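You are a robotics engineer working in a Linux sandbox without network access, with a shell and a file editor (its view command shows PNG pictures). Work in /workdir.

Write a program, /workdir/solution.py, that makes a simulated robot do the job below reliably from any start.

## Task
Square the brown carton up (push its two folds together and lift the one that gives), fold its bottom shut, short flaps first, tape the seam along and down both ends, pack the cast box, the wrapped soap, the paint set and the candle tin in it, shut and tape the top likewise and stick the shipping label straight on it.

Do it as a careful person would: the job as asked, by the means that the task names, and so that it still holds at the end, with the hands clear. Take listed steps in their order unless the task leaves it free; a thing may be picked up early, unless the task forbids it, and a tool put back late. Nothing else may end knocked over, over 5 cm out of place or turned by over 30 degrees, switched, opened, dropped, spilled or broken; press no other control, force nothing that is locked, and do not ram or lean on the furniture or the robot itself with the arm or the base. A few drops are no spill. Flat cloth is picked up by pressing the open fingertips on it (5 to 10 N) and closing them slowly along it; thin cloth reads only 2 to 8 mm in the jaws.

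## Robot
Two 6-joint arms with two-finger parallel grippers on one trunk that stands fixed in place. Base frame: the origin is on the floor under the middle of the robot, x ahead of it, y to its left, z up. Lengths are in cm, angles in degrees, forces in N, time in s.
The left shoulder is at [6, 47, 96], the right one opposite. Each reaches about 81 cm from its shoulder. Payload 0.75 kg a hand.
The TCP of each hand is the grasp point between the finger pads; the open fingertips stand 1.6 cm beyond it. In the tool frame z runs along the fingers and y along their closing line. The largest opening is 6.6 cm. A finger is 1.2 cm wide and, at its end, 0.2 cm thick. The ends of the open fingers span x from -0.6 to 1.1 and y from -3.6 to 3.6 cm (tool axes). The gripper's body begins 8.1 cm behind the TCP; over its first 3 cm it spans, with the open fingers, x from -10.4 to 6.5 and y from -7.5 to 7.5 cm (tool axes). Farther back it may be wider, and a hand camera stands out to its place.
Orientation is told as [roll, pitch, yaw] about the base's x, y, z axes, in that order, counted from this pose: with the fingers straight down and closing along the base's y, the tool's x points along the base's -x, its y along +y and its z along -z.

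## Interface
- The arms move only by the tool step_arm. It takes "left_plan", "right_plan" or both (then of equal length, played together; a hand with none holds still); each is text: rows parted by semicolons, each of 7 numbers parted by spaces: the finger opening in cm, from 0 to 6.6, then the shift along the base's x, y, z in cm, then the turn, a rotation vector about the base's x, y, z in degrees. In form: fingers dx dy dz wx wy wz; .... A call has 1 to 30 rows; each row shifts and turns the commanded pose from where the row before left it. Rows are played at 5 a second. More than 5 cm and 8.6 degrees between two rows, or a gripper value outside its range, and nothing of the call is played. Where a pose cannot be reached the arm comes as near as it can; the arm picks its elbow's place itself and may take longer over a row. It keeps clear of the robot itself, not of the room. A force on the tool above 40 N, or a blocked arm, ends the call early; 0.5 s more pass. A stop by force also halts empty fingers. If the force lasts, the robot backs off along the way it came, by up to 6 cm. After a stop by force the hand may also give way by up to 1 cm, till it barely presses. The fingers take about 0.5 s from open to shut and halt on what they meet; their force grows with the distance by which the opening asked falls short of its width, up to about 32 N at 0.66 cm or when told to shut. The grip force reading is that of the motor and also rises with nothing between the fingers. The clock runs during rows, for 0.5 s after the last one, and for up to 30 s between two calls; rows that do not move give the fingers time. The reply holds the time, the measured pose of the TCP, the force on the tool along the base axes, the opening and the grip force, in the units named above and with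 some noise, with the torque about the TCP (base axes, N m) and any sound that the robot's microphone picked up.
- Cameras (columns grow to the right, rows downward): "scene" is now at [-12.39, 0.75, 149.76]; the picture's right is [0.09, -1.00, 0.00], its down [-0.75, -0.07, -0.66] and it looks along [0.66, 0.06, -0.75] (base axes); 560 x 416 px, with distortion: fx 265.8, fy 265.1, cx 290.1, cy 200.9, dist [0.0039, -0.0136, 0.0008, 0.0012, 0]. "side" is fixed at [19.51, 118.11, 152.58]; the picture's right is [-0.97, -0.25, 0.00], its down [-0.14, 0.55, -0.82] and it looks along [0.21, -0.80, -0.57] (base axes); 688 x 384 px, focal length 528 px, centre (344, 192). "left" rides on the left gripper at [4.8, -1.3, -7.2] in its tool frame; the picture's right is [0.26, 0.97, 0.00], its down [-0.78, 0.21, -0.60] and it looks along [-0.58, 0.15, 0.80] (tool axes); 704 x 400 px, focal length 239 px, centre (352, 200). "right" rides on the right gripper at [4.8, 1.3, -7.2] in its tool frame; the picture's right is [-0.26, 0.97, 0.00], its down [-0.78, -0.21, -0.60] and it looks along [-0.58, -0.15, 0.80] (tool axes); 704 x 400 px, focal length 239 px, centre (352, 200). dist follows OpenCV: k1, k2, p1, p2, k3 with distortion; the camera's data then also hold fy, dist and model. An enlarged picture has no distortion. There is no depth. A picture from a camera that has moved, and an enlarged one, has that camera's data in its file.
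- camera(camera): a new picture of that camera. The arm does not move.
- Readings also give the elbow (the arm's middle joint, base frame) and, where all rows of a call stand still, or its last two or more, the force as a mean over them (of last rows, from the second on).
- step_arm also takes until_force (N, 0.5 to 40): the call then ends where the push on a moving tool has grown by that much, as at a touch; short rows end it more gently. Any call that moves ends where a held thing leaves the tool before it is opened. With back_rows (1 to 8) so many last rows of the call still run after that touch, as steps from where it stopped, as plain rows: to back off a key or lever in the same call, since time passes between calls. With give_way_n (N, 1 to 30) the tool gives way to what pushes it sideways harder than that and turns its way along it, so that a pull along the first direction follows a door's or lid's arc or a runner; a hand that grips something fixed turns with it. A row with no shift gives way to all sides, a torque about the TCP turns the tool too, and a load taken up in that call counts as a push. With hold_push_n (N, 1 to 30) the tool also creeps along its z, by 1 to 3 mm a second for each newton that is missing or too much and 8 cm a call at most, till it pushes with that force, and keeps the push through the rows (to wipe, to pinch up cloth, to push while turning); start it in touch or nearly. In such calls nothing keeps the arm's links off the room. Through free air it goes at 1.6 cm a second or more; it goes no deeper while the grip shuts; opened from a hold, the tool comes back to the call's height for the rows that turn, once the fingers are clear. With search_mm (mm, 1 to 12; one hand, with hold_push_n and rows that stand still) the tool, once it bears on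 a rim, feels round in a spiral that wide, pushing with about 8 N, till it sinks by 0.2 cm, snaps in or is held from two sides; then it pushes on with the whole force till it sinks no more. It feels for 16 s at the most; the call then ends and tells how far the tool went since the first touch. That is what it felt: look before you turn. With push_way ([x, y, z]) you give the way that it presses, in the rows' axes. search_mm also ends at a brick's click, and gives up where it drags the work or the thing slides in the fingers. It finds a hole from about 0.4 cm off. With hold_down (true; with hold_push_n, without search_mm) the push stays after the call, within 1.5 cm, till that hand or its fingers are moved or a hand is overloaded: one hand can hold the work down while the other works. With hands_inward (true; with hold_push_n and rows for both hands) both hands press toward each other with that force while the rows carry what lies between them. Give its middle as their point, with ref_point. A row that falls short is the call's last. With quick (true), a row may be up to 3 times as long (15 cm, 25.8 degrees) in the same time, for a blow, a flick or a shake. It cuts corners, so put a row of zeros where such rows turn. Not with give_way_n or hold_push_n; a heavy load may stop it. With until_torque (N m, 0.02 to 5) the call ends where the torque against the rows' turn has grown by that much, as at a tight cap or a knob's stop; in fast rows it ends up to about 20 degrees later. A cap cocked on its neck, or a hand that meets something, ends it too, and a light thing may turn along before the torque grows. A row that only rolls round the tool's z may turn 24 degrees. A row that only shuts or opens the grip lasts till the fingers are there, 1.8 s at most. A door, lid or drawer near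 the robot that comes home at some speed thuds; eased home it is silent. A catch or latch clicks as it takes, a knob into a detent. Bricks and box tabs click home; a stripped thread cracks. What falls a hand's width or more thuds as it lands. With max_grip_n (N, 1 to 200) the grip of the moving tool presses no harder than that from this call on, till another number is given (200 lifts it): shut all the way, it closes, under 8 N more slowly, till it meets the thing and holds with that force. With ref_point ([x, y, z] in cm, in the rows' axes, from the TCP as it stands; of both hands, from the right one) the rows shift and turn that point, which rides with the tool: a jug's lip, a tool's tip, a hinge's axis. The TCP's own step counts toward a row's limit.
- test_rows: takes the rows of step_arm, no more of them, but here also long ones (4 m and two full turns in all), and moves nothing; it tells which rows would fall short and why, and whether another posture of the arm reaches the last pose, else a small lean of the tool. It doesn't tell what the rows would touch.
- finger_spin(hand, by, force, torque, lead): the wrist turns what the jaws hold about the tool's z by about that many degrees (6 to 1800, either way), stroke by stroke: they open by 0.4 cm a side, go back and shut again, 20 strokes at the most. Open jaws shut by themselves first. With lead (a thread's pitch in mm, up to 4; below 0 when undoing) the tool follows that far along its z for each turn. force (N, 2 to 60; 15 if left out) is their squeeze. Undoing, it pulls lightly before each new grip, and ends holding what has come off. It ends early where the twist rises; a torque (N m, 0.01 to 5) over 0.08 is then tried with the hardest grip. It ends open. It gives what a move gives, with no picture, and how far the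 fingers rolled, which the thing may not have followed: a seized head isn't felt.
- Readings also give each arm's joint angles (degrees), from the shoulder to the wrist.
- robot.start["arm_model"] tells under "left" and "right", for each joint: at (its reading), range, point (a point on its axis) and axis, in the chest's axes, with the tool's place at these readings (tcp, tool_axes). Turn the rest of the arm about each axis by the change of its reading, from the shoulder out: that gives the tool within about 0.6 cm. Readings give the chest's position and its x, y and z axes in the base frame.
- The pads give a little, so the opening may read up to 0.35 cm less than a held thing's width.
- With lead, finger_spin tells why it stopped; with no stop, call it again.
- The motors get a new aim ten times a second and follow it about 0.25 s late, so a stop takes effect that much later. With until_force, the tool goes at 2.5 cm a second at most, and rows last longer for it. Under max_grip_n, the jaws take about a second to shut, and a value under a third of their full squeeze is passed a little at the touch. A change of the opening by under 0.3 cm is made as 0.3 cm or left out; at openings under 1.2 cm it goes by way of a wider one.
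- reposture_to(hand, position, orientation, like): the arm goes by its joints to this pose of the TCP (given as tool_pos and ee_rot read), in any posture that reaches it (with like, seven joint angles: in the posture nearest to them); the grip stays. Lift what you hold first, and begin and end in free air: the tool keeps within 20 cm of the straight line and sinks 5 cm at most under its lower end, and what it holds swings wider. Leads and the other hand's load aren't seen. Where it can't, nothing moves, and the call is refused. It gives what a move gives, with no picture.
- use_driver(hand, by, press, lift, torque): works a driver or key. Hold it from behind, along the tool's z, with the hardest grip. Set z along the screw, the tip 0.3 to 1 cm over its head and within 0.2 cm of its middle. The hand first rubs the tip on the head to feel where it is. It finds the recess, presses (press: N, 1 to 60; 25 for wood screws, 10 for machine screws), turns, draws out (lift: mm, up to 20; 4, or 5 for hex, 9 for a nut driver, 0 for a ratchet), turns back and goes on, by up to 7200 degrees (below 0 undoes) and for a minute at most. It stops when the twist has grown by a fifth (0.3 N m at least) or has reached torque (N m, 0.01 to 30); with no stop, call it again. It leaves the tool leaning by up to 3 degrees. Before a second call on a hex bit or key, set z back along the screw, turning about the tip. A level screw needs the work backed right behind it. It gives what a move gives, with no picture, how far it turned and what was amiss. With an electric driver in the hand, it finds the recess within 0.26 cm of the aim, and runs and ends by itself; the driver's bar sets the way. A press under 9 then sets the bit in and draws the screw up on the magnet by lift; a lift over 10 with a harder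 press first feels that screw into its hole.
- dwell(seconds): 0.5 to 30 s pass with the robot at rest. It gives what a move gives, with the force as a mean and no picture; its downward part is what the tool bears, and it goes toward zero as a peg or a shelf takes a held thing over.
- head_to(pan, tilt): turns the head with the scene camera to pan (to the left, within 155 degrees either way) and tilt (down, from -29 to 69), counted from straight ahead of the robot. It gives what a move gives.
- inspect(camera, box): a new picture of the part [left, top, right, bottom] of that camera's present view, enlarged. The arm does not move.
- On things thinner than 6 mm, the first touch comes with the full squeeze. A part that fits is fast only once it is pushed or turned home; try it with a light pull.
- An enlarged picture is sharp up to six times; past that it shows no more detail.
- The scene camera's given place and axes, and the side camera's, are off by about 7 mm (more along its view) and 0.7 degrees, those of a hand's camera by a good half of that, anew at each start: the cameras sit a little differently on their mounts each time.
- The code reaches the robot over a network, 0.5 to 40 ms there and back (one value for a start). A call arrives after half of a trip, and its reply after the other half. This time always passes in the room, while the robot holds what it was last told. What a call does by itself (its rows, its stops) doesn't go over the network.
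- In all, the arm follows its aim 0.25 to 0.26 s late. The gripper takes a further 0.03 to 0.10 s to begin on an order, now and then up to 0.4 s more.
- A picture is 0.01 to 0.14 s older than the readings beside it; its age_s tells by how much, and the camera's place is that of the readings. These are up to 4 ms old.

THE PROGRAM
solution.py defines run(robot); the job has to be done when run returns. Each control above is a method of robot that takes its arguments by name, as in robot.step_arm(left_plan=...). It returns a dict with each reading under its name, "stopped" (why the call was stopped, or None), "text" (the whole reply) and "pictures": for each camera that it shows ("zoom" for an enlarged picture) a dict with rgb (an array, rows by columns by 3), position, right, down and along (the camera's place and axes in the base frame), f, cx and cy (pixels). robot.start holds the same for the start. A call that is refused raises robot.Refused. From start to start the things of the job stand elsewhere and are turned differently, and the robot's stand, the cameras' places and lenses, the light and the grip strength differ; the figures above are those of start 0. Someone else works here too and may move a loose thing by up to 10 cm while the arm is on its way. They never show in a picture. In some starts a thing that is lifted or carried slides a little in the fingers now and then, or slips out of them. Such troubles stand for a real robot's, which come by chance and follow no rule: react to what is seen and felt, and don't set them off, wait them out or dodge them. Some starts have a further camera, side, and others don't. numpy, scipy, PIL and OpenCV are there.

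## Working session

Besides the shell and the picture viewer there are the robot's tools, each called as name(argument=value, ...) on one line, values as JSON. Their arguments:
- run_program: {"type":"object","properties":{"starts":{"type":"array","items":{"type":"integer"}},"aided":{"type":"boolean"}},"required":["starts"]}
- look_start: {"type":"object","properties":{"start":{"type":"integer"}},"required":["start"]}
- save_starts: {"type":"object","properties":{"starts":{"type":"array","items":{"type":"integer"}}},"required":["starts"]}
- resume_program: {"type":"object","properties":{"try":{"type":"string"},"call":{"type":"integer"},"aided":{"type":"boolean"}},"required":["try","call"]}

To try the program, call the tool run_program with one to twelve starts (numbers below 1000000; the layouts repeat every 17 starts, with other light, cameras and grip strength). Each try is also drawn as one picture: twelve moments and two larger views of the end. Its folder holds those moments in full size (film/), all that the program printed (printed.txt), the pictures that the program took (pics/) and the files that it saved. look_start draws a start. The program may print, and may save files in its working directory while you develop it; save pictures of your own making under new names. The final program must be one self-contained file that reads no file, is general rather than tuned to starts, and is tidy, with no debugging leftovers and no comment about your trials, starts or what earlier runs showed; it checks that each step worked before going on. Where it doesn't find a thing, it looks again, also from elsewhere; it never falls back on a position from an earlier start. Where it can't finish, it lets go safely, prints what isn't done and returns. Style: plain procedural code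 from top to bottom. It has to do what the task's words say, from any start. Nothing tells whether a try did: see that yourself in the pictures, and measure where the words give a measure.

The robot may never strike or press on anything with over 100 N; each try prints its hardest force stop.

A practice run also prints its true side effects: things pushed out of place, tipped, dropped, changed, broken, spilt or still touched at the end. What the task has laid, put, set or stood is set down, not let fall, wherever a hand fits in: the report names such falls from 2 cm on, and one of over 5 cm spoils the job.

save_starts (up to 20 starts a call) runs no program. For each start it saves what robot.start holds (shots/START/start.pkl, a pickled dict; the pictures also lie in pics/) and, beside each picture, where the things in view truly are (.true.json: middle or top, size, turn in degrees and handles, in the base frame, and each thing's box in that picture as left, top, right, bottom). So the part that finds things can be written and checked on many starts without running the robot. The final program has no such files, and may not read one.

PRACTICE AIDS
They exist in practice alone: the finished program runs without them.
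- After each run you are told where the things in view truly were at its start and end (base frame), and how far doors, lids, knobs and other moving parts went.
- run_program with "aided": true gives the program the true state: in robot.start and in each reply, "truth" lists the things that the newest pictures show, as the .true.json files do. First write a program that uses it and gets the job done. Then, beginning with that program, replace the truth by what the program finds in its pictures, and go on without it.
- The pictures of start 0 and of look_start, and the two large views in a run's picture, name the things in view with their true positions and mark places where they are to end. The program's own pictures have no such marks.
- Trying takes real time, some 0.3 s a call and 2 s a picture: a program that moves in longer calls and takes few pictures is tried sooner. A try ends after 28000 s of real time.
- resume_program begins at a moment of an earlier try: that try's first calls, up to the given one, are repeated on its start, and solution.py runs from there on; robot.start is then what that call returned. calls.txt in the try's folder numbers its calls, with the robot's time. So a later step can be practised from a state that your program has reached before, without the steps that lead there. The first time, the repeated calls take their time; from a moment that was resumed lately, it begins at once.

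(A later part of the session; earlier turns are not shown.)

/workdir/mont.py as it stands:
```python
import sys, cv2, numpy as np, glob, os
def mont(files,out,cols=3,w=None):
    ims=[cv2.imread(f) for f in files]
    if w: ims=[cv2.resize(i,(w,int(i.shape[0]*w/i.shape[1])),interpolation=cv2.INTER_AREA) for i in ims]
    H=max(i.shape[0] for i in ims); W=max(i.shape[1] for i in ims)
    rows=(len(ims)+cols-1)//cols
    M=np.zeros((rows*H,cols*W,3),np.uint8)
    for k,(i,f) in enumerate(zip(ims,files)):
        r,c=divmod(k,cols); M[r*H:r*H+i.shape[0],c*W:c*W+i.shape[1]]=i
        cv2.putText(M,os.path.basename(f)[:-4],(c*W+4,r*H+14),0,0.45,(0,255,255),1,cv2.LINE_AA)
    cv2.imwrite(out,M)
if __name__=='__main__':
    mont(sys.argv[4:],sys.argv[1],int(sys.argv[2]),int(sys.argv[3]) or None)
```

View /workdir/runs/092_start343/film.png

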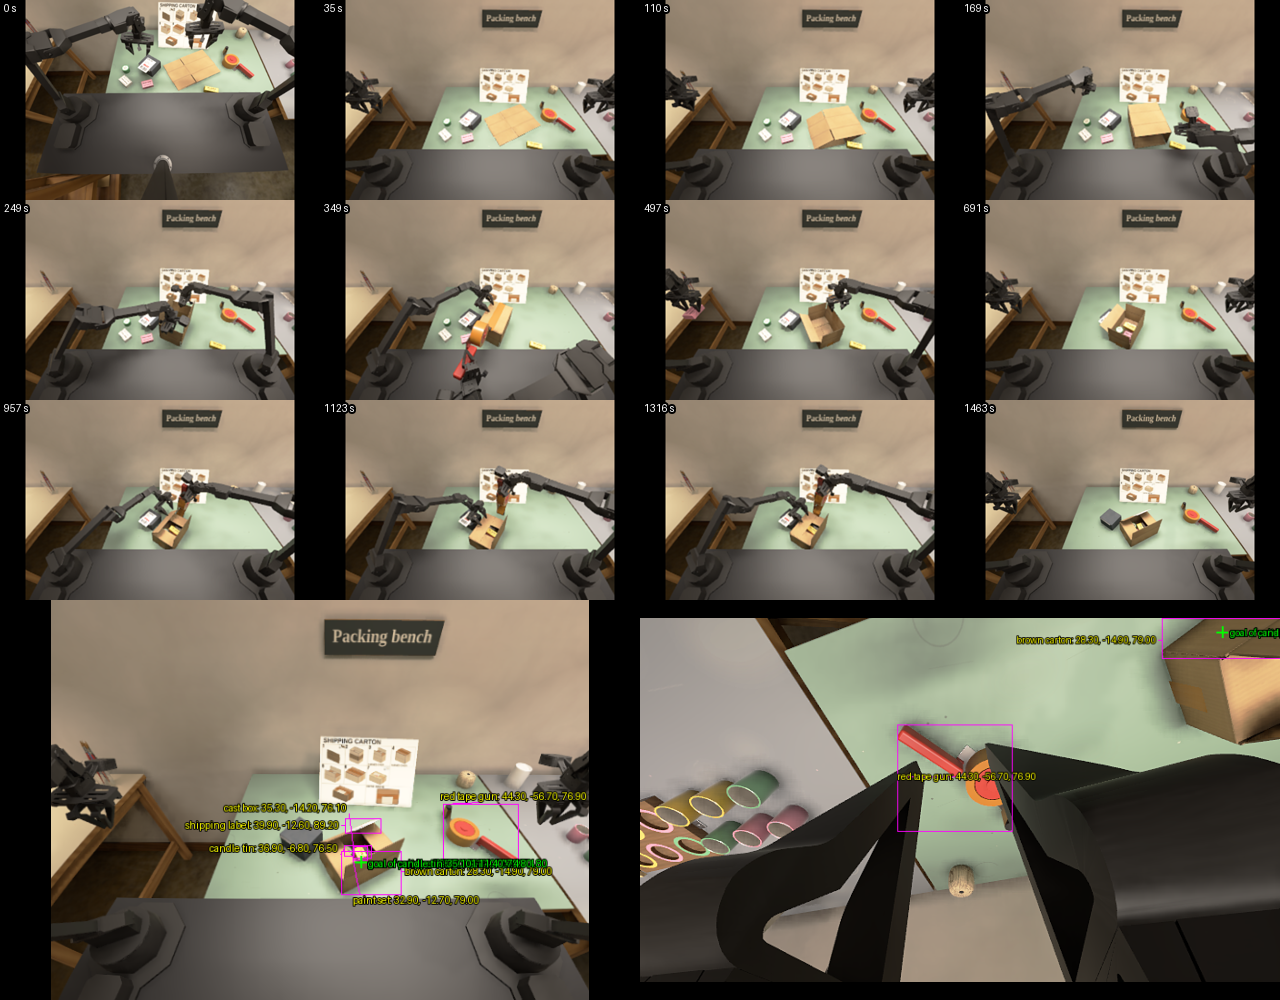

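```bash
cd /workdir; ls runs/092_start343/pics | sed -n '1,8p'; awk '$2>560 && $2<900' runs/092_start343/calls.txt | grep -v step_arm | awk '{printf "%s:%s:%s ", $1,$2,$4}'; echo; cat runs/092_start343/pics/$(ls runs/092_start343/pics | grep json | sed -n 100p) | head -c 700
```

```text
000_left.json
000_left.png
000_right.json
000_right.png
000_scene.json
000_scene.png
000_side.json
000_side.png
267:567.5:inspect 268:567.7:inspect 270:572.2:inspect 276:589.4:inspect 277:589.9:inspect 279:596.3:inspect 286:616.5:inspect 293:630.2:inspect 294:630.5:inspect 296:636.8:inspect 302:654.0:inspect 303:654.5:inspect 304:654.7:test_rows 305:654.7:test_rows 306:654.7:test_rows 307:654.8:test_rows 308:654.8:test_rows 309:654.8:test_rows 310:654.9:test_rows 311:654.9:test_rows 312:655.0:test_rows 313:655.0:test_rows 314:655.0:test_rows 315:655.1:test_rows 316:655.1:test_rows 317:655.1:test_rows 318:655.1:test_rows 319:655.2:test_rows 321:658.3:inspect 324:662.2:inspect 325:662.7:inspect 326:662.9:inspect 327:663.2:test_rows 328:663.2:test_rows 329:663.2:test_rows 330:663.3:test_rows 331:663.3:test_rows 332:663.3:test_rows 333:663.4:test_rows 334:663.4:test_rows 335:663.5:test_rows 336:663.5:test_rows 337:663.5:test_rows 338:663.6:test_rows 339:663.6:test_rows 340:663.6:test_rows 341:663.7:test_rows 342:663.7:test_rows 344:666.7:inspect 350:675.9:inspect 356:691.3:inspect 357:691.9:inspect 360:700.5:inspect 367:715.5:inspect 368:715.8:inspect 370:722.4:inspect 376:735.9:dwell 382:751.7:inspect 390:777.5:inspect 393:785.7:inspect 399:795.0:inspect 402:803.6:inspect 408:814.1:inspect 415:824.3:inspect 416:824.5:inspect 418:827.9:inspect 424:843.7:inspect 429:851.1:inspect 442:887.9:inspect 444:889.1:inspect 445:889.5:inspect 446:889.7:inspect 448:895.3:inspect 
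{"position": [-11.75, -0.0, 150.81], "right": [-0.001, -1.0, 0.0], "down": [-0.6677, 0.0007, -0.7444], "along": [0.7444, -0.0008, -0.6677], "f": 694.4, "cx": 327.1, "cy": -86.0, "age_s": 0.044}
```

```bash
cd /workdir; cat dev/src/85_pack.py dev/src/50_plan.py
```

```text
# ---------------------------------------------------------------- turning the carton over
DIAGONAL = 34.6  # degrees between the carton's length and the line through two opposite corners
GRIP_BEFORE, GRIP_AFTER, ALOFT = 84.3, 81.1, 96.0  # heights of that line
SHELL = sheet(22.6, 15.7, (TABLE - GRIP_BEFORE, 0, GRIP_AFTER - TABLE))


def rolled_axes(place, rolled):
    return rz(place[2]) @ turn(rolled * rz(-DIAGONAL)[:, 0])


def at_corners(place, z, dip, rolled=0, squeeze=1.2):
    """Open hands astride two opposite upright edges, the carton rolled about the line between them."""
    axes, inset = rolled_axes(place, rolled), 0.707 * (OPEN / 2 + squeeze)
    return {h: (spot(place, 0, 0, z) + axes @ (s * (11.3 - inset), -s * (7.85 - inset), 0),
                axes @ lean(45 + 90 * s, min(dip, 52.5 + 7.5 * s))) for h, s in SIDE.items()}


def lifting(middle, count):
    return [at_corners(S.carton + (middle - S.carton) * t, 87.5 + (ALOFT - 87.5) * t**0.6, 60 - 45 * t**3)
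            for t in np.linspace(0, 1, count + 1)]


def rolling(middle, count):
    return [at_corners(middle, ALOFT, 15 * cos_sin(rolled)[0], rolled) for rolled in np.linspace(0, 180, count + 1)[1:]]


def lowering(middle, end, dip, count):
    return [at_corners(middle + (end - middle) * min(1, 2 * t), ALOFT + (GRIP_AFTER + 1.6 - ALOFT) * t,
                       -15 - (dip - 15) * min(1, 2 * t), 180) for t in np.linspace(0, 1, count + 1)[1:]]


def upright_place(end):
    return end + (0, 0, 180 - 2 * DIAGONAL)


def plan_turning():
    def room_aloft(middle, least):
        swept = np.vstack([SHELL @ rolled_axes((0, 0, 0), rolled).T for rolled in range(0, 181, 30)]) + ALOFT * UP
        return least_of(least, lambda: slack(rolling(middle, 9)[::-1] + lifting(middle, 4)[1:], least),
                        lambda: floor_room(swept, [middle]))

    def room_below(option, least):
        end, dip = option
        leaving = at_corners(end, GRIP_AFTER + 8, -dip, 180, -3)
        return least_of(least, lambda: end[0] - S.table_x[0] - 10, lambda: floor_room(STANDING, [upright_place(end)]),
                        lambda: slack(lowering(middle, end, dip, 4)[::-1] + [leaving], least),
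                        lambda: slack([pinching(upright_place(end))]))

    middle = choose(places_near(np.array([38, -6, 120]), range(100, 141, 10)), room_aloft)[0]
    return middle, *choose([(cost + 0.01 * abs(dip - 48), (end, dip)) for cost, end in places_near(middle, range(90, 141, 10))
                            for dip in (36, 48, 60)], room_below)[0]


def roll_over():
    """Squeeze the carton between two corners and roll it over in the air."""
    S.width.update(left=OPEN, right=OPEN)
    come_to_carton(lambda place: at_corners(place, GRIP_BEFORE + 9, 60, squeeze=-3.5))
    S.flaps["hinge"] = UPRIGHT
    middle, end, dip = plan_turning()
    move(**at_corners(S.carton, GRIP_BEFORE, 60, squeeze=-2), cm=1.6)
    press(**at_corners(S.carton, GRIP_BEFORE, 60), cm=0.5)
    st('in')  #dev
    press(**per_hand(lifting(middle, 10)), cm=1.5)
    st('up')  #dev
    press(**per_hand(rolling(middle, 24)), cm=1.5, degrees=6)
    st('180')  #dev
    press(**per_hand(lowering(middle, end, dip, 10)), cm=1.2, degrees=4)
    press(**at_corners(end, GRIP_AFTER + 0.5, -dip, 180, 0.9), cm=0.3)
    st('down')  #dev
    press(**at_corners(end, GRIP_AFTER - 0.2, -dip, 180, -2), cm=0.5)
    move(**at_corners(end, GRIP_AFTER + 12, -dip, 180, -5))
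    note_carton(upright_place(end), short=0, left=0, right=0)


def turn_over():
    for _ in range(3):
        roll_over()
        see_carton()
        if np.mean(tape_seen(BOTTOM_UP)) < 0.6:
            return
        note_carton(hinge=BOTTOM_UP, short=95, left=90, right=90)
    raise Trouble("the carton does not turn over")


# ---------------------------------------------------------------- packing
# The hand, where a thing goes (u, v, height of its underside) and the hand's dip. All stay clear of the short flaps' swing.
BERTHS = {"wrapped soap": ("left", 3.4, 3.1, 74.6, 76), "cast box": ("left", -3.3, 2.3, 74.6, 74),
          "candle tin": ("left", 2.8, -4.6, 74.6, 90), "paint set": ("right", -2.0, 0.9, 77.7, 88)}
PACKING_HEADINGS = range(150, 201, 10)
GRIP_DEPTH = 1.6
SPRUNG_BACK = [{"left": angle} for angle in (-61, -30, 0)]
SPREAD_FLAP = grid(np.linspace(-11, 11, 9), (-14,), (UPRIGHT - 3.5,))


def spreading(place, angle):
    c, s = cos_sin(angle)
    return spot(place, 0, 5.5 * s - HALF_WIDTH, UPRIGHT + 0.35 + 5.5 * c), lean(place[2] + 90, 60)


def into_carton(place, name):
    """The way of a hand over a long flap, down the middle of the carton and aside to a thing's place."""
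    h, u, v, base, dip = BERTHS[name]
    z = base + GOODS[name][2] - GRIP_DEPTH
    way = [(0, -20, 95), (0, -9, 93.2), (0, -3, 89.5), (0, -0.5, 87)] if h == "left" else [(0, 14, 95), (0, 0.8, 94.5), (0, 0.5, 88)]
    way += [(u / 2, -2 if name == "candle tin" else 0, 84), (u, v, max(z, 76.8) + 3.6)]
    return [(spot(place, *point), lean(place[2] + 90, dip, 180)) for point in way + [(u, v, z)]]


def jaw_width(name):
    return min(OPEN, GOODS[name][1] + 2.4)


def holds_on(name, place):
    """The best holds on a thing on the table, each with its hand's points and its room."""
    h, *_, dip = BERTHS[name]
    point, holds = spot(place, 0, 0, TABLE + GOODS[name][2] - GRIP_DEPTH), []
    others = [block for key, block in S.blocks.items() if key not in ("table", "carton") and key[0] != name]
    for heading, slant, tilt in grid(range(0, 360, 30) if name == "candle tin" else (place[2], place[2] + 180),
                                     (0, -12, 14), range(-30, 31, 6)):
        pose = point, rz(heading) @ rx(tilt) @ lean(0, dip + slant, 180)
        points = hand_points(pose, jaw_width(name))
        room = min(reach(h, pose) / 4, reach(h, shifted(pose, 9 * UP)) / 4, clearance(points, others) + 0.5, 2)
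        if points[16:, 0].min() > 17:
            holds.append((pose, points, room - 0.02 * abs(slant) - 0.05 * abs(tilt)))
    holds.sort(key=lambda hold: -hold[2])
    return list(islice((hold for hold in holds if hold[1][16:, 0].min() > 20 or clear_of_trunk(h, hold[0])), 8))


def best_hold(holds, carton):
    """The best of some holds beside the carton's block, and its room."""
    return max(((pose, min(room, clearance(points, [carton]))) for pose, points, room in holds), key=lambda pair: pair[1])


def picking_room(name):
    holds = holds_on(name, S.places[name])
    holds = [(pose, points, room + 2 - holds[0][2]) for pose, points, room in holds]
    return lambda place, least: best_hold(holds, carton_block(place))[1]


def stowing_room(name):
    return lambda place, least: slack([{BERTHS[name][0]: pose} for pose in into_carton(place, name)], least, left=5.5)


def spreading_room(place, least):
    return least_of(least, lambda: slack([{"left": spreading(place, angle)} for angle in (40, -120)], least, left=0),
                    lambda: floor_room(SPREAD_FLAP, [place]) + 1)


def first_and_later(first, *later):
    """The room for the next piece of work; it counts for more where the carton can stay for the later ones."""
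    def room_of(place, least):
        room = first(place, least)
        if min(room, 2) > max(least, 1.3):
            room = min(room, max(1.3, least_of(1.3, *[lambda f=f: f(place, 1.3) for f in later])))
        return room

    return room_of


def spread_left_flap():
    """Bend the left flap outward, while the right hand holds the carton, to make room for the hands."""
    S.width["left"] = 0
    travel(left=shifted(spreading(S.carton, 40), 8 * UP))
    move(left=spreading(S.carton, 40))
    press(left=[spreading(S.carton, angle) for angle in range(30, -121, -10)], cm=0.9)
    st('spread', 'left')  #dev
    press(left=[shifted(S.goal["left"], rz(S.carton[2]) @ way) for way in ((0, -4, 1.5), (0, -7, 9))], cm=1.2)
    note_carton(left=-61)


def pick_up(name):
    """Take a thing off the table; tells whether it had stayed in its place and is now held."""
    h, (length, width, height), before = BERTHS[name][0], GOODS[name], S.places[name]
    S.width[h] = jaw_width(name)
    tip, axes = best_hold(holds_on(name, before), S.blocks.get("carton", ROOM["table"]))[0]
    travel(**{h: (tip + 9 * UP, axes)})
    look_again(name)
    hold = spot(S.places[name], 0, 0, tip[2]), rz(wrap(S.places[name][2] - before[2], 180)) @ axes
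    if not moved(S.places[name], before):
        if arrive(**{h: backed(hold, GRIP_DEPTH + 1.5)}) and press(**{h: hold}, cm=0.5) and behind(h)[2] < 0.7:
            jaws(force=15, **{h: 0})
            st('holds', h)  #dev
            if -0.7 < opening(h) - width < 1 and lift(9, h) and opening(h) > width - 0.7:
                S.load[h] = [(placed(cuboid(length, width, TABLE, TABLE + height), S.places[name]) - hold[0]) @ hold[1]]
                S.taken_from[h] = hold, 9, width - 0.7
                forget(name)
                return True
        st('missed', h)  #dev
        jaws(**{h: jaw_width(name)})
        press(**{h: shifted(hold, 9 * UP)}, cm=2)
    park()
    if S.standing:
        see_carton(*SPRUNG_BACK)
    look_again(name)
    return False


def set_aside(name):
    """Put a thing that lies where the carton needs room on a bare spot farther left."""
    def hold_at(place):
        return spot(place, 0, 0, tip[2] + 0.1), rz(place[2] - before[2]) @ axes

    def room_of(place, least):
        return least_of(least, lambda: 20 * (colour_fit(picture, [("table", patch)], place[None])[0] - 0.88),
                        lambda: floor_room(patch, [place]), lambda: hand_points(hold_at(place), OPEN)[:, 0].min() - 19,
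                        lambda: slack([{"left": shifted(hold_at(place), cm * UP)} for cm in (0, 9)]))

    picture, patch, before = view((40, 28, TABLE), 22), sheet(11, 11, (TABLE,)), S.places[name]
    if pick_up(name):
        (tip, axes), *rest = S.taken_from["left"]
        spots = grid(range(26, 56, 2), range(16, 50, 2), before[2] + np.array([0, -30, 30]))
        place = choose([(0.02 * np.hypot(*(p - before)[:2]) + 0.005 * abs(p[2] - before[2]), p) for p in spots], room_of)[0]
        S.taken_from["left"] = hold_at(place), *rest
        put_back("left")
        note(name, place)
        park()
        look_again(name)


def stow(name):
    """Set the held thing down in the carton; tells whether it stayed in the hand and the carton in its place."""
    h, width = BERTHS[name][0], GOODS[name][1]
    come_to_carton(lambda place: {h: into_carton(place, name)[0]})
    way, before = into_carton(S.carton, name), S.carton
    held = opening(h) > width - 0.7
    if held:
        if move(**{h: way[1:-1]}, cm=1.8):
            press(**{h: shifted(way[-1], -0.2 * UP)}, cm=0.5)
        st('set', h)  #dev
        held = opening(h) > width - 0.7
        jaws(**{h: min(OPEN, opening(h) + 1.1)})
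        press(**{h: [shifted(S.goal[h], 2 * UP)] + way[-2::-1]}, cm=1.8)
    S.load[h] = []
    see_carton(*SPRUNG_BACK)
    return held and np.hypot(*(S.carton - before)[:2]) < 2.5


def pack_one(name, *later):
    """Pack a thing, again if it turns up outside; the carton is slid aside where it is in a hand's way."""
    picking, stowing = picking_room(name), stowing_room(name)
    if BERTHS[name][0] == "left":
        if S.flaps["left"] > -45:
            shift_carton(place_for(spreading_room, PACKING_HEADINGS), spread_left_flap)
        bring_carton(first_and_later(picking, stowing, *later), PACKING_HEADINGS)
        held = pick_up(name)
        if held:
            bring_carton(first_and_later(stowing, *later), PACKING_HEADINGS)
    else:
        bring_carton(lambda place, least: min(picking(place, least), stowing(place, least)), PACKING_HEADINGS)
        held = pick_up(name)
    if held and not stow(name):
        S.taken.discard(name)
        if name in survey(LYING[name][0]):
            S.taken.add(name)
            S.doubts.append("the %s may not lie well in the carton" % name)


def pack():
    """Pack the things, those near the carton first; the paint set goes on top of the cast box."""
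    names = sorted(GOODS, key=lambda name: (name == "paint set", S.places[name][1]))
    note_carton(left=-61)
    rooms = [room(name) for name in names for room in (picking_room, stowing_room)]
    place = place_for(first_and_later(lambda p, least: min(spreading_room(p, least), max(rooms[0](p, least), 1)), *rooms), PACKING_HEADINGS)
    note_carton(left=0)
    shift_carton(place, spread_left_flap)
    for i, name in enumerate(names):
        for _ in range(6):
            if name in S.places:
                pack_one(name, *rooms[2 * i + 2:])
        if name in S.places:
            raise Trouble("I cannot pack the " + name)
    zoom(spot(S.carton, 0, 0, 82), 13); log(*['%s %s %.0f' % (n[:4], (np.array(D.truth[n]['centre']) - spot(true_carton(), 0, 0, 0)) @ rz(true_carton()[2]), D.truth[n]['tilt']) for n in S.taken if D.truth.get(n, {}).get('n') == D.n and true_carton() is not None])  #dev


# ---------------------------------------------------------------- choosing where to work
def slack(steps, least=-99, **widths):
    """The least room (cm) that hands in these steps, each {hand: pose}, leave to things and to the ends of reach."""
    blocks, room = [block for key, block in S.blocks.items() if key not in ("table", "carton")], 99
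    for step in steps:
        for h, pose in step.items():
            room = min(room, reach(h, pose) / 4)
            if room > least:
                room = min(room, clearance(hand_points(pose, widths.get(h, OPEN), S.load[h]), blocks))
            if room <= least:
                return room
    return room


def floor_room(points, places):
    """The least room (cm) around points of the carton in these places."""
    blocks = [block for key, block in S.blocks.items() if key not in ("table", "carton", "deck")]
    points = np.vstack([placed(points, place) for place in places])
    high = points[points[:, 2] > TABLE + 2]
    return min(clearance(points, blocks), clearance(high, [ROOM["deck"]]) - 1 if len(high) else 99)


def sheet(length, width, zs, v=0):
    return grid(np.linspace(-length / 2, length / 2, 9), v + np.linspace(-width / 2, width / 2, int(width / 2.6) + 2), zs)


def choose(options, room_of, enough=2.0):
    """Of (cost, option) pairs the cheapest one with enough room, or else a cheap one with much."""
    best, best_worth = None, -99
    for cost, option in sorted(options, key=lambda pair: pair[0]):
        if enough - cost <= best_worth:
            break
        worth = min(room_of(option, best_worth + cost), enough) - cost
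        if worth > best_worth:
            best, best_worth, room = option, worth, worth + cost
    log('  chose', best, 'room %.1f' % room)  #dev
    return best, room


def least_of(least, *rooms):
    """The least value of some functions, but no more of them called than it takes to fall under a bound."""
    room = 99
    for measure in rooms:
        room = min(room, measure())
        if room <= least:
            break
    return room


def places_near(place, headings):
    """Places all over the middle of the table, with a cost for the way there."""
    spots = grid(np.arange(S.table_x[0] + 9, min(S.table_x[1] - 8, 52), 1.5), np.arange(-24, 14, 1.5), headings)
    return [(0.03 * np.hypot(*(p - place)[:2]) + 0.004 * abs(p[2] - place[2]), p) for p in spots]
```

```bash
cd /workdir; ls runs/092_start343/pics/*.png | xargs -n1 basename | tr '\n' ' ' | fold -w 4000 | cut -c1-3000; grep -n "inspect\|camera" runs/092_start343/calls.txt | awk -F: '{n++; split($2,a," "); if (a[1]>=340 && a[1]<=450) printf "%d=call%s(%ss) ", n, a[1], a[2]}'
```

```text
000_left.png 000_right.png 000_scene.png 000_side.png 002_scene.png 004_zoom.png 005_zoom.png 008_zoom.png 009_zoom.png 011_zoom.png 012_zoom.png 015_zoom.png 016_zoom.png 018_zoom.png 019_zoom.png 022_zoom.png 023_zoom.png 025_zoom.png 026_zoom.png 029_zoom.png 030_zoom.png 033_zoom.png 034_zoom.png 035_zoom.png 036_zoom.png 046_zoom.png 056_zoom.png 063_zoom.png 083_zoom.png 096_zoom.png 098_zoom.png 099_zoom.png 101_zoom.png 111_zoom.png 112_zoom.png 115_zoom.png 129_zoom.png 137_zoom.png 140_zoom.png 147_zoom.png 150_zoom.png 157_zoom.png 165_zoom.png 166_zoom.png 168_zoom.png 175_zoom.png 188_zoom.png 190_zoom.png 191_zoom.png 192_zoom.png 195_zoom.png 207_zoom.png 208_zoom.png 209_zoom.png 228_zoom.png 242_zoom.png 243_zoom.png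 257_zoom.png 265_zoom.png 272_zoom.png 273_zoom.png 275_zoom.png 282_zoom.png 283_zoom.png 289_zoom.png 296_zoom.png 304_zoom.png 305_zoom.png 307_zoom.png 314_zoom.png 315_zoom.png 317_zoom.png 324_zoom.png 332_zoom.png 333_zoom.png 335_zoom.png 342_zoom.png 343_zoom.png 361_zoom.png 364_zoom.png 365_zoom.png 366_zoom.png 384_zoom.png 390_zoom.png 397_zoom.png 398_zoom.png 401_zoom.png 408_zoom.png 409_zoom.png 411_zoom.png 424_zoom.png 433_zoom.png 436_zoom.png 442_zoom.png 445_zoom.png 452_zoom.png 459_zoom.png 460_zoom.png 462_zoom.png 468_zoom.png 473_zoom.png 487_zoom.png 489_zoom.png 490_zoom.png 491_zoom.png 493_zoom.png 497_zoom.png 504_zoom.png 507_zoom.png 512_zoom.png 519_zoom.png 524_zoom.png 532_zoom.png 538_zoom.png 544_zoom.png 549_zoom.png 556_zoom.png 562_zoom.png 567_zoom.png 568_zoom.png 570_zoom.png 574_zoom.png 579_zoom.png 584_zoom.png 599_zoom.png 601_zoom.png 602_zoom.png 603_zoom.png 605_zoom.png 609_zoom.png 615_zoom.png 619_zoom.png 625_zoom.png 632_zoom.png 637_zoom.png 643_zoom.png 648_zoom.png 654_zoom.png 660_zoom.png 666_zoom.png 672_zoom.png 676_zoom.png 677_zoom.png 679_zoom.png 683_zoom.png 699_zoom.png 701_zoom.png 702_zoom.png 703_zoom.png 705_zoom.png 709_zoom.png 715_zoom.png 718_zoom.png 725_zoom.png 729_zoom.png 730_zoom.png 732_zoom.png 736_zoom.png 750_zoom.png 752_zoom.png 753_zoom.png 754_zoom.png 756_zoom.png 758_zoom.png 759_zoom.png 767_zoom.png 771_zoom.png 774_zoom.png 775_zoom.png 792_zoom.png 793_zoom.png 794_zoom.png 795_zoom.png 
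79=call344(666.7s) 80=call350(675.9s) 81=call356(691.3s) 82=call357(691.9s) 83=call360(700.5s) 84=call367(715.5s) 85=call368(715.8s) 86=call370(722.4s) 87=call382(751.7s) 88=call390(777.5s) 89=call393(785.7s) 90=call399(795.0s) 91=call402(803.6s) 92=call408(814.1s) 93=call415(824.3s) 94=call416(824.5s) 95=call418(827.9s) 96=call424(843.7s) 97=call429(851.1s) 98=call442(887.9s) 99=call444(889.1s) 100=call445(889.5s) 101=call446(889.7s) 102=call448(895.3s) 
```

```bash
cd /workdir; P=runs/092_start343/pics; python3 mont.py v/a.png 4 400 $(for n in 390 397 401 408 411 424 433 436 442 445 452 459 462 468 473 487; do echo $P/${n}_zoom.png; done)
```

```text
(no output)
```

View /workdir/v/a.png

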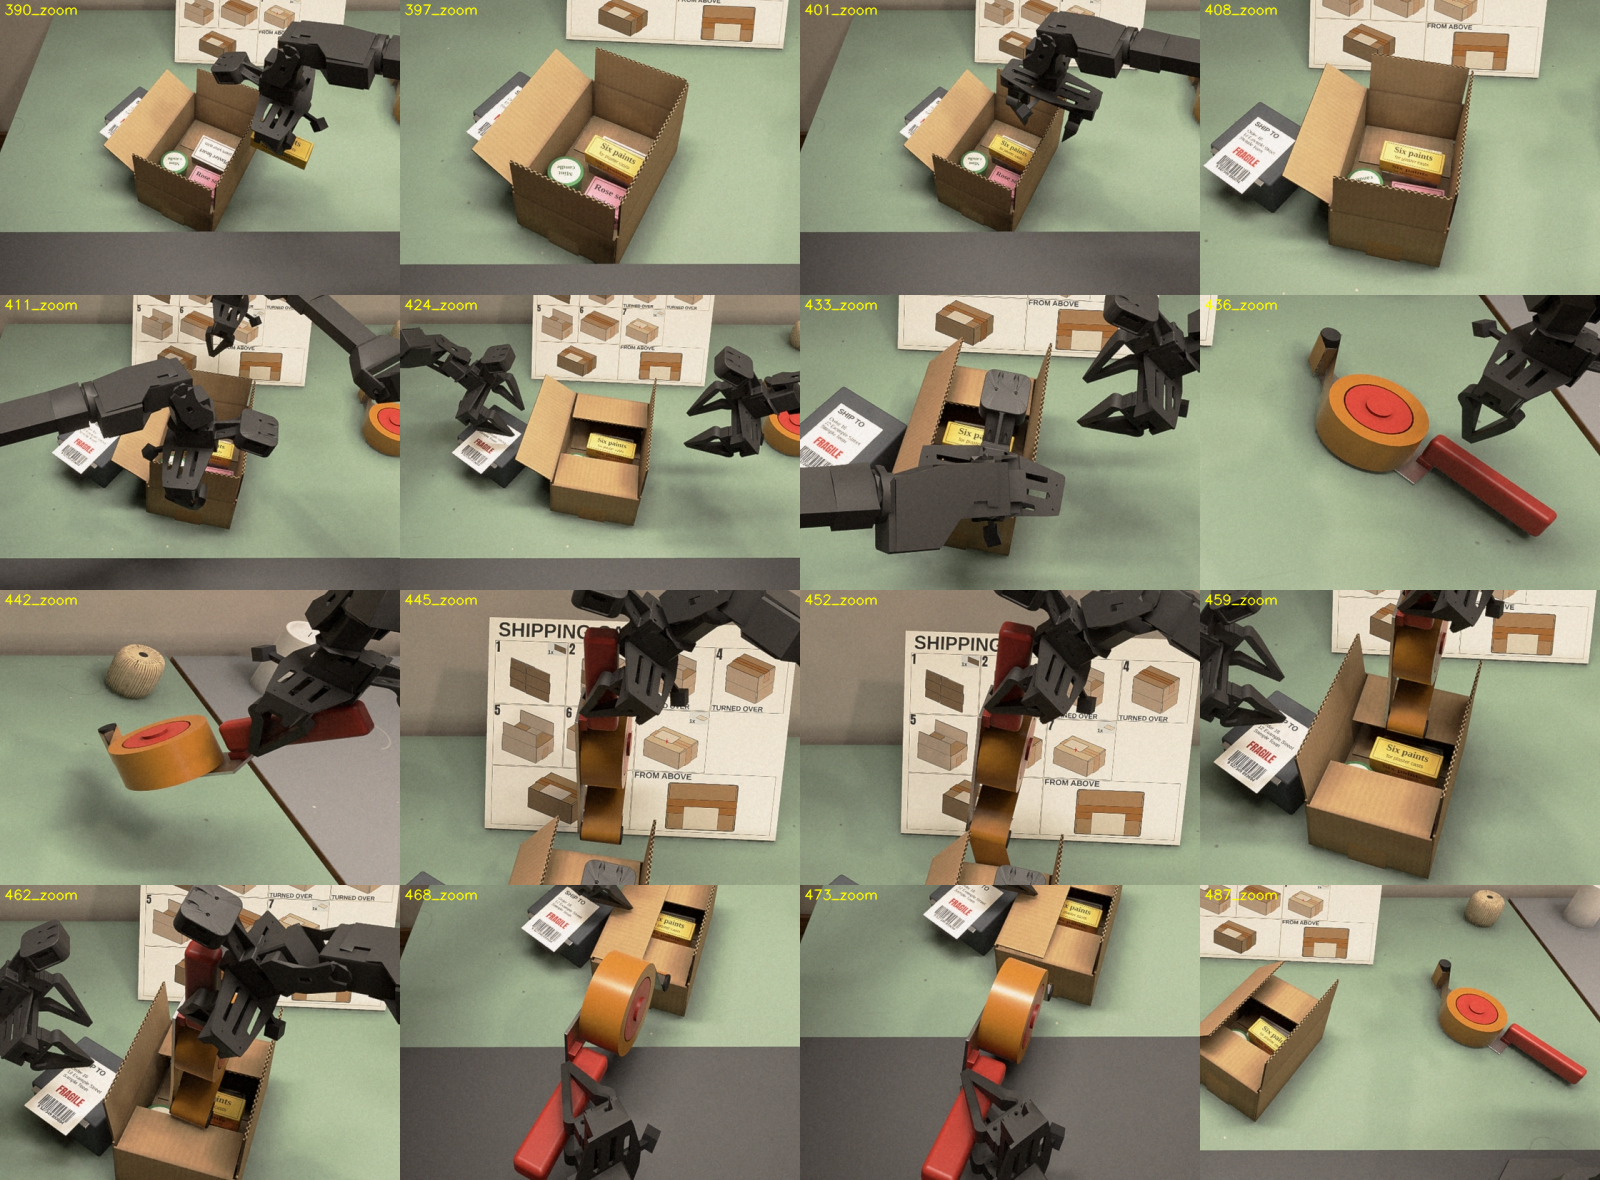

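```bash
cd /workdir; sed -n '376,393p' runs/092_start343/calls.txt; cat runs/092_start343/printed.txt; echo; grep -n "dwell" runs/092_start341/calls.txt | tail -1; n=$(grep -n "dwell" runs/092_start341/calls.txt | tail -1 | cut -d: -f1); sed -n "$n,$((n+18))p" runs/092_start341/calls.txt; ./lgs 091_start275 7 7 | cut -c1-220 | head -30
```

```text
376 735.9 s dwell
377 737.5 s step_arm
378 739.8 s step_arm
379 744.4 s step_arm
380 747.0 s step_arm
381 751.7 s step_arm
382 751.7 s inspect
383 753.9 s step_arm
384 758.3 s step_arm
385 764.7 s step_arm
386 767.4 s step_arm
387 772.3 s step_arm
388 775.7 s step_arm
389 777.5 s step_arm
390 777.5 s inspect
391 781.8 s step_arm
392 785.7 s step_arm
393 785.7 s inspect
Finished, but the tape may have gaps, but the label may not lie straight on the carton.

382:382 704.2 s dwell
382 704.2 s dwell
383 705.8 s step_arm
384 707.7 s step_arm
385 712.1 s step_arm
386 714.7 s step_arm
387 719.2 s step_arm
388 719.3 s inspect
389 721.5 s step_arm
390 726.4 s step_arm
391 732.8 s step_arm
392 735.5 s step_arm
393 740.2 s step_arm
394 743.5 s step_arm
395 745.3 s step_arm
396 745.3 s inspect
397 749.9 s step_arm
398 754.2 s step_arm
399 754.2 s inspect
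400 755.4 s step_arm
388 == 7 shutting and taping the top t=885 wall=1542
388 chose [ 39. -7.5 155. ] room 2.0
391 carton [ 34.24 -6.06 150.12] [-0.29 0.01 0.12] 0.92 ktf=-56 | (30.7,-12.7,79.0) 150 90
393 pinched r e(0.3,-0.2,-0.0) F(1,0,9) w0.3 | (30.7,-12.7,79.0) 150 90
394 shifted r e(0.1,0.3,-0.1) F(-8,-5,-1) w0.3 | (35.9,-14.0,79.0) 155 90
398 carton [ 38.94 -7.06 154.31] [-0.19 0.01 -0.69] 0.97 0 -61 0 | (35.9,-14.0,79.0) 155 90
399 chose [ 38.94 -7.06 154.31] room 1.8
401 carton [ 38.92 -7.12 154.75] [-0.21 -0.05 -0.25] 0.82 ktf=-56 | (35.9,-14.0,79.0) 155 90
403 130 l e(0.1,-0.6,-0.4) F(7,-12,0) r e(-0.4,-0.3,0.4) F(-7,-6,4) ltf=130 rtf=133 | (36.0,-14.0,79.0) 155 90
407 creased l e(0.2,-0.7,-0.1) F(3,-6,1) w1.1 r e(-0.5,-0.1,0.1) F(-7,-3,3) w3.4 ltf=138 rtf=169 | (36.8,-14.4,79.0) 155 90
413 carton [ 39.54 -7.3 154.94] [-0.49 0.17 -0.06] 0.99 ktf=-56 ltf=82 rtf=99 | (36.8,-14.4,79.0) 155 90
415 right l(43.6,1.4,81.9) e(1.0,0.9,-0.5) F(1,8,2) r(38.9,-8.1,84.5) e(0.7,0.5,1.6) F(0,0,14) ftf=90 ktf=-30 ltf=90 rtf=98 | (37.1,-12.8,79.0) 154 90
416 long l(40.0,-6.1,84.3) e(0.4,-0.5,1.5) F(3,-2,11) r(38.9,-8.1,84.4) e(0.7,0.5,1.6) F(-1,2,15) ftf=91 ktf=91 ltf=95 rtf=98 | (37.1,-12.8,79.0) 154 90
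420 held l(32.1,-3.7,84.5) e(-0.2,0.0,1.9) F(-2,-0,10) w3.2 ftf=90 ktf=89 ltf=90 rtf=98 | (37.1,-12.8,79.0) 154 90
421 carton [ 40. -5.92 154.36] [-0.45 0. 0.36] 0.81 ftf=90 ktf=89 ltf=90 rtf=98 | (37.1,-12.8,79.0) 154 90
424 again tape gun [ 44.3 -55.44 36.43] err [-0.6 0.06 0.43] 0.95
427 gun r e(-0.1,0.3,-0.2) F(-1,0,3) w2.2 ftf=90 ktf=89 ltf=90 | (37.1,-12.8,79.0) 154 90
430 saw0.81 true (-34.8,36.5,0.2) -est (-0.2,-0.4,0.4) dR (-1,-1,-1) slip (-0,-1,-0) (0.4,-0.1,-0.2)
433 saw0.58 true (-14.8,1.0,0.8) -est (-0.2,-0.4,-0.3) dR (2,-1,0) slip (-5,-1,0) (0.3,-0.0,-0.0)
435 pre true (-14.0,-0.6,-5.2) -est (-0.1,-0.5,-0.3) dR (2,-1,0) T-0.03 C (0.5,-0.0,-0.4) s
436 ! stroke<start_strip ['heard: rip']
436 (-9.1,-2.2,4) true (-12.8,0.3,-3.5) -est (-2.6,0.2,-0.5) dR (-3,-2,7) T0.54 C (0.5,-0.0,-0.4) r
437 (-9.3,0.5,7) true (-12.9,0.2,-0.5) -est (-2.7,0.2,-0.3) dR (-3,-2,8) T0.47 C (0.5,-0.0,-0.4) 
438 (-11,3.2,8) true (-11.4,-0.3,2.2) -est (-0.6,0.2,-0.6) dR (-3,-2,1) T-0.08 C (0.5,-0.0,-0.4) 
439 saw0.57 true (-11.4,-0.3,2.2) -est (-0.4,-0.1,-0.3) dR (-3,-2,1) slip (-2,-2,1) (0.5,-0.0,0.1)
442 ! stroke<start_strip ['heard: snap, rip']
442 (-9.3,-0.8,8) true (-9.3,0.0,1.1) -est (0.0,0.8,-0.3) dR (-3,-5,0) T0.00 C (0.5,-0.0,-0.4) sr
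443 ! stroke<along_seam ['heard: rip, rip']
443 (-4,np.float64(-0.4890609689690677),9) true (-3.9,0.5,1.2) -est (0.0,0.8,-0.3) dR (-3,-5,0) T-0.10 C (0.5,-0.0,-0.4) rr
445 ! travel<start_strip ['heard: snap']
```

```bash
cd /workdir; cat dev/src/20_camera.py dev/reg.py; sed -n 1,215p dev/src/40_see.py
```

```text
# ---------------------------------------------------------------- the head camera
HEAD = 0, 42  # pan and tilt


def corrected(picture, error=None):
    """The picture with its camera's place and axes as they truly are."""
    error = S.camera_error if error is None else error
    axes = turn(error[3:]) @ np.column_stack([picture["right"], picture["down"], picture["along"]])
    return dict(picture, eye=picture["position"] + error[:3], axes=axes)


def project(picture, points):
    local = (np.atleast_2d(points) - picture["eye"]) @ picture["axes"]
    return local[:, :2] / local[:, 2:] * picture["f"] + (picture["cx"], picture["cy"])


def on_level(picture, pixels, z):
    flat = (np.atleast_2d(pixels) - (picture["cx"], picture["cy"])) / picture["f"]
    rays = np.column_stack([flat, np.ones(len(flat))]) @ picture["axes"].T
    return picture["eye"] + rays * ((z - picture["eye"][2]) / rays[:, 2:])


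def zoom(point, radius):
    """An enlarged picture that shows radius cm above and below a point."""
    view = corrected(S.view)
    rows, columns = S.view_size
    u, v = project(view, point)[0]
    high = min(view["f"] * radius / ((point - view["eye"]) @ view["axes"][:, 2]), rows / 2 - 1)
    wide = high * columns / rows
    u, v = np.clip(u, wide, columns - wide), np.clip(v, high, rows - high)
    box = [int(u - wide), int(v - high), int(u + wide), int(v + high)]
    return corrected(ask("inspect", camera="scene", box=box)["pictures"]["zoom"])


def aim_head(pan, tilt):
    ask("head_to", pan=pan, tilt=tilt)
    picture = ask("camera", camera="scene")["pictures"]["scene"]
    S.view_size = picture["rgb"].shape[:2]
    S.view = {name: value for name, value in picture.items() if name != "rgb"}


def begin(robot):
    S.robot, S.heard, S.places, S.taken, S.busy = robot, "", {}, set(), set()
    S.flaps = dict(hinge=BOTTOM_UP, short=0, left=0, right=0)
    S.reply = {name: value for name, value in robot.start.items() if name != "pictures"}
    S.zero, S.lag = ({h: np.zeros(6) for h in HANDS} for _ in range(2))
    S.goal, S.aim, S.taken_from, S.doubts, S.standing = {}, {}, {}, [], False
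    S.slip, S.gun_rest = np.zeros(6), np.zeros(3)
    S.width, S.load = {h: OPEN for h in HANDS}, {h: [] for h in HANDS}
    S.camera_error, S.table_tone = np.zeros(6), np.array([-0.08, -0.18, 5.25])
    S.blocks = dict(ROOM, unknown=((40, 0, 0), 200, 200, TABLE + 8), behind=((83, 0, 0), 20, 100, 125.0))
    for h in HANDS:
        anchor(h)
    aim_head(*HEAD)


"""offline regression of the vision on saved pictures"""
import sys,glob,pickle,types; sys.path.insert(0,'/workdir/dev')
import sol; from sol import *; import spy; from spy import load,D
np.set_printoptions(precision=1,suppress=True,linewidth=190)
G=vars(sol); G.update(D=D,log=lambda *a:None); exec(open('/workdir/dev/extra.py').read(),G)
def restore(f):
    c=load(f); vars(S).update(c['S']); D.truth=c['truth']; D.n=c['n']
    pic={k:v for k,v in c.items() if k not in('truth','S','n')}
    sol.zoom=lambda *a:corrected(pic)
    S.standing=getattr(S,"standing",True); return c
true_carton=G['true_carton']; true_error=G['true_error']
# ---------------------------------------------------------------- finding things
COLOURS = {  # logarithms of red to green, blue to green and brightness, each against those of the table top
    "table": [(0, 0, 0), (-0.02, -0.05, -0.4), (-0.03, -0.08, -0.8)],
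    "white": [(0.09, 0.15, 0.3), (0.05, 0.13, 0.05), (0.11, 0.04, -0.3)],
    "pink": [(0.13, 0.22, 0.05), (0.27, 0.2, 0.1), (0.43, 0.17, -0.4)],
    "yellow": [(0.12, -0.39, 0.2), (0.06, -0.25, 0.05), (0.23, -0.69, -0.6)],
    "green": [(-0.27, -0.24, -0.5), (-0.2, -0.15, -0.1)],
    "brown": [(0.34, -0.17, 0), (0.16, -0.15, 0), (0.33, -0.24, -0.6), (0.35, -0.25, -1.2)],
    "orange": [(0.43, -0.48, -0.6), (0.38, -0.45, -0.1), (0.65, -0.4, -0.5)],
    "red": [(0.85, 0, -0.9), (1.05, 0, -0.7), (0.7, 0.05, -0.5)],
    "dark": [(0.08, 0.08, -1.0), (0.07, 0.17, -0.7), (0.12, 0.1, -1.6), (0.22, -0.15, -2.0)]}
MISTAKEN = {"pink": "white", "yellow": "brown orange", "orange": "yellow", "brown": "orange"}  # in glare, shade or print


def cuboid(length, width, bottom, top, u=0, v=0):
    return grid((u - length / 2, u + length / 2), (v - width / 2, v + width / 2), (bottom, top))


def drum(radius, bottom, top, u=0, v=0):
    return np.array([(u + radius * np.cos(a), v + radius * np.sin(a), z)
                     for a in np.arange(24) * np.pi / 12 for z in (bottom, top)])


GOODS = {"wrapped soap": (7.8, 5.2, 2.6), "paint set": (9.2, 3.4, 3.2), "cast box": (8.4, 5.4, 3.0),
         "candle tin": (5.4, 5.4, 3.7)}
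SHAPES = {  # a shape is a list of convex parts, each with its colour
    name: [(colour, cuboid(*GOODS[name][:2], z, TABLE + GOODS[name][2])) for z in (TABLE, TABLE + GOODS[name][2])]
    for name, colour in (("wrapped soap", "pink"), ("paint set", "yellow"), ("cast box", "white"))}
SHAPES["candle tin"] = [("white", drum(2.25, 77.7, 77.7)), ("green", drum(2.7, TABLE, 77.7))]
SHAPES["feeder"] = [("white", cuboid(11.4, 7.6, 81.5, 81.5, u=-2.6)), ("dark", cuboid(11.6, 11.8, TABLE, 81.4))]
GUN_PARTS = [("red", drum(3.7, 2.6, 2.6, 3.8, 0.75)), ("orange", drum(5.45, -2.5, 2.4, 3.8, 0.75)),
             ("red", cuboid(13, 2.1, -1.6, 1.6, -8.8, -1.72))]  # hub, roll and handle; x runs toward the roller, z along it
SHAPES["tape gun"] = [(colour, corners + (TABLE + 2.9) * UP) for colour, corners in GUN_PARTS]
OVERTURNED_GUN = [("white", np.array([(15, 4.4, 79.6), (5, -3.7, 79.6), (-4.1, -2.2, 79.6), (-4.9, 2.6, 79.6), (14.3, 5.6, 79.6)]))]
OVERTURNED_GUN += [(colour, corners * (1, -1, 1) + z * UP) for (colour, corners), z in zip(GUN_PARTS, (76.7, 76.8, 76.1))]
FOOTPRINTS = {name: [(0, 0, *size)] for name, size in GOODS.items()}  # u, v, length, width, height
FOOTPRINTS["feeder"] = [(0, 0, 12, 11.8, 7.5), (-6, 0, 4.6, 7.6, 7.5)]
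FOOTPRINTS["tape gun"] = [(3.8, 0.75, 10.4, 10.4, 5.8), (-8.8, -1.72, 13, 2.4, 4.6), (11.5, -3.5, 7.6, 5.6, 5.6)]
CUBE = cuboid(6, 6, -3, 3)
RING = [point for t in np.linspace(-0.7, 0.7, 5) for side in (-1, 1) for point in ((t, side), (side, t))]
DOUBTED, IGNORED = (0.4, 0.5), (0.4, 0.1)  # the value and the weight that hidden points have in a fit


def named(point, radius):
    """An enlarged picture with its colours named."""
    picture = zoom(np.array(point, float), radius)
    image = np.log(cv2.GaussianBlur(picture["rgb"].astype(np.float32), (0, 0), 1) + 8)
    tones = np.dstack([image[..., 0] - image[..., 1], image[..., 2] - image[..., 1], image[..., 1]])
    greenish = tones[(tones[..., 1] < -0.08) & (tones[..., 2] > 4.4)]
    if len(greenish) > 1000:
        greenish = greenish[greenish[:, 0] < np.percentile(greenish[:, 0], 10) + 0.05]
        if np.median(greenish[:, 0]) < 0.03:
            S.table_tone = np.median(greenish, axis=0)
    names, samples = zip(*[(i, tone) for i, kind in enumerate(COLOURS.values()) for tone in kind])
    weights = np.float32([1, 1, 0.22])
    gaps = [((tones - np.float32(S.table_tone + tone)) * weights) ** 2 @ ONES for tone in samples]
    picture["colours"] = np.array(names, np.uint8)[np.argmin(gaps, axis=0)]
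    picture["colours"][picture["rgb"].min(axis=2) > 245] = list(COLOURS).index("white")
    picture["bare"] = cv2.morphologyEx(np.uint8(picture["colours"] == 0) & (tones[..., 2] > S.table_tone[2] - 0.6),
                                       cv2.MORPH_OPEN, np.ones((5, 5)))
    picture["slopes"] = slopes(picture)
    return picture


def view(point, radius, shown=None):
    """A picture in which the robot has no colour, nor has what it holds, but for the load of one hand."""
    picture = named(point, radius)
    hide(picture, grid((-5, 17.9), (-65, 65), (83,)))
    for h in HANDS:
        tip, axes = where(h)
        points = hand_points((tip, axes), opening(h))
        forearm = np.vstack([tip - 21 * axes[:, 2] + CUBE, S.reply[h + "_elbow"] + CUBE])
        loads = [tip + load @ axes.T for load in S.load[h] if h != shown]
        for part in (points[:16][0::2], points[:16][1::2], points[16:], forearm, *loads):
            hide(picture, part)
    return picture


def view_things(point, radius):
    """A view in which the standing carton hides what lies behind it."""
    picture = view(point, radius)
    for _, corners in carton_shape(S.flaps) if S.standing else ():
        hide(picture, placed(corners, S.carton))
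    return picture


def outline(picture, points):
    return cv2.convexHull(np.float32(project(picture, points)))[:, 0]


def hide(picture, points):
    cv2.fillConvexPoly(picture["colours"], np.int32(outline(picture, points)), 255)


def frames(places):
    """Places (x, y, heading) as matrices of three axes and an origin; such matrices stay as they are."""
    places = np.asarray(places, float)
    if places.shape[-1] == 4:
        return places
    x, y, heading = np.moveaxis(places, -1, 0)
    c, s = cos_sin(heading)
    return np.moveaxis(np.array([[c, -s, 0 * c, x], [s, c, 0 * c, y], [0 * c, 0 * c, 0 * c + 1, 0 * c]]), (0, 1), (-2, -1))


def placed(points, place):
    frame = frames(place)
    return points @ frame[:, :3].T + frame[:, 3]


def pixels_at(picture, points, places):
    """Where points of a shape appear for each of many places: two tables, of columns and of rows."""
    seen = np.float32(picture["axes"].T @ (frames(places) - np.outer(picture["eye"], (0, 0, 0, 1))))
    x, y, z = (seen[:, i] @ np.float32([*points.T, np.ones(len(points))]) for i in range(3))
    return [side / z * np.float32(picture["f"]) + np.float32(picture[c]) for side, c in ((x, "cx"), (y, "cy"))]


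def inner_points(picture, shape, place):
    """For each part, points in it that no earlier part of another colour covers."""
    parts = []
    for i, (colour, corners) in enumerate(shape):
        points = np.random.default_rng(0).dirichlet(np.full(len(corners), 1.2 / len(corners)), 80) @ corners
        points += 0.06 * (corners.mean(axis=0) - points)
        for other, cover in shape[:i]:
            if other != colour:
                points = points[depth_in(picture, placed(cover, place), placed(points, place)) < 0]
        parts.append((colour, points))
    return parts


def rim_points(picture, shape, place):
    """Points just inside and just outside the outline of a shape of one colour."""
    points, ways = edge_points(picture, shape, place, inner=False)
    points, ways = placed(points[::3], place), ways[::3]
    pixels, scale = project(picture, points), picture["f"] / np.linalg.norm(points[0] - picture["eye"])
    parts = []
    for colour, side in ((shape[0][0], -1), ("not " + shape[0][0], 1)):
        rim = np.vstack([on_level(picture, pixels + ways * scale * side * cm, points[:, 2:]) for cm in (0.5, 1.6)])
        depth = np.max([depth_in(picture, placed(corners, place), rim) for _, corners in shape], axis=0)
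        parts.append((colour, (rim[-side * depth > 0.4 * scale] - spot(place, 0, 0, 0)) @ rz(place[2])))
    return parts


def depth_in(picture, corners, points):
    """How many pixels deep points appear inside the outline of a part."""
    hull = outline(picture, corners)
    return np.array([cv2.pointPolygonTest(hull, tuple(pixel), True) for pixel in project(picture, points)])


def mean_shown(values, shown, hidden):
    weights = np.where(shown, np.float32(1), np.float32(hidden[1]))
    return (np.where(shown, values, np.float32(hidden[0])) * weights).sum(axis=1) / weights.sum(axis=1)


def colour_fit(picture, parts, places, hidden=DOUBTED):
    """For each place, the share of a shape's points with the right colour."""
    shares = []
    for colour, points in parts:
        if len(points):
            seen = cv2.remap(picture["colours"], *pixels_at(picture, points, places), cv2.INTER_NEAREST, borderValue=255)
            worth = np.zeros(256, np.float32)
            worth[:len(COLOURS)] = [name not in colour if colour.startswith("not") else (name == colour) + 0.5 * (name in MISTAKEN.get(colour, ""))
                                    for name in COLOURS]
            shares.append(mean_shown(worth[seen], seen != 255, hidden))
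    return np.mean(shares, axis=0)


def edge_points(picture, shape, place, inner=True):
    """Points along the outlines of a shape's parts, with the way across the outline in the picture."""
    points, ways = [], []
    for i, (_, corners) in enumerate(shape):
        pixels = project(picture, placed(corners, place))
        hull = cv2.convexHull(np.float32(pixels), returnPoints=False)[:, 0]
        for a, b in zip(hull, np.roll(hull, -1)):
            along = pixels[b] - pixels[a]
            count = int(np.linalg.norm(along) / 5) + 1
            line = np.linspace(corners[a], corners[b], 2 * count + 1)[1::2]
            for _, other in [] if inner else shape[:i] + shape[i + 1:]:
                line = line[depth_in(picture, placed(other, place), placed(line, place)) < 1] if len(line) else line
            points += list(line)
            ways += [np.array([along[1], -along[0]]) / (np.linalg.norm(along) + 1e-6)] * len(line)
    return np.array(points), np.float32(ways)


def edge_fit(picture, points, ways, places):
    """For each place, how sharply the picture changes across these outline points."""
    pixels = pixels_at(picture, points, places)
    right, down = (cv2.remap(slope, *pixels, cv2.INTER_LINEAR) for slope in picture["slopes"])
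    slope = right * ways[:, :1] + down * ways[:, 1:]
    tint = slope - (slope @ ONES)[..., None] / 3
    shown = cv2.remap(picture["colours"], *pixels, cv2.INTER_NEAREST, borderValue=255) != 255
    return mean_shown(np.tanh(4 * np.sqrt(slope**2 @ ONES) + 12 * np.sqrt(tint**2 @ ONES)), shown, (0.2, 0.1))


def around(place, cm, step, degrees, turn_step):
    shifts, turns = np.arange(-cm, cm + 0.001, step), np.arange(-degrees, degrees + 0.001, max(turn_step, 0.01))
    return np.stack(np.meshgrid(shifts, shifts, turns), axis=-1).reshape(-1, 3) + place


def best_of(places, fit):
    return places[np.argmax(np.concatenate([fit(part) for part in np.array_split(places, len(places) // 4000 + 1)]))]


def colour_points(picture, shape, place):
    return (rim_points if shape[0][0] == "brown" else inner_points)(picture, shape, place)


def fit_at(picture, shape, place, hidden=DOUBTED):
    return colour_fit(picture, colour_points(picture, shape, place), place[None], hidden)[0]


def locate(picture, shape, near, cm, degrees):
    """The place, within so many cm and degrees of one, at which a shape fits the picture, and how well (0 to 1)."""
    place, inner = np.array(near, float), shape[0][0] != "brown"
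    size = np.ptp(np.vstack([corners for _, corners in shape])[:, :2], axis=0).max()
    stride, parts = 12 if inner else 5, colour_points(picture, shape, place)
```

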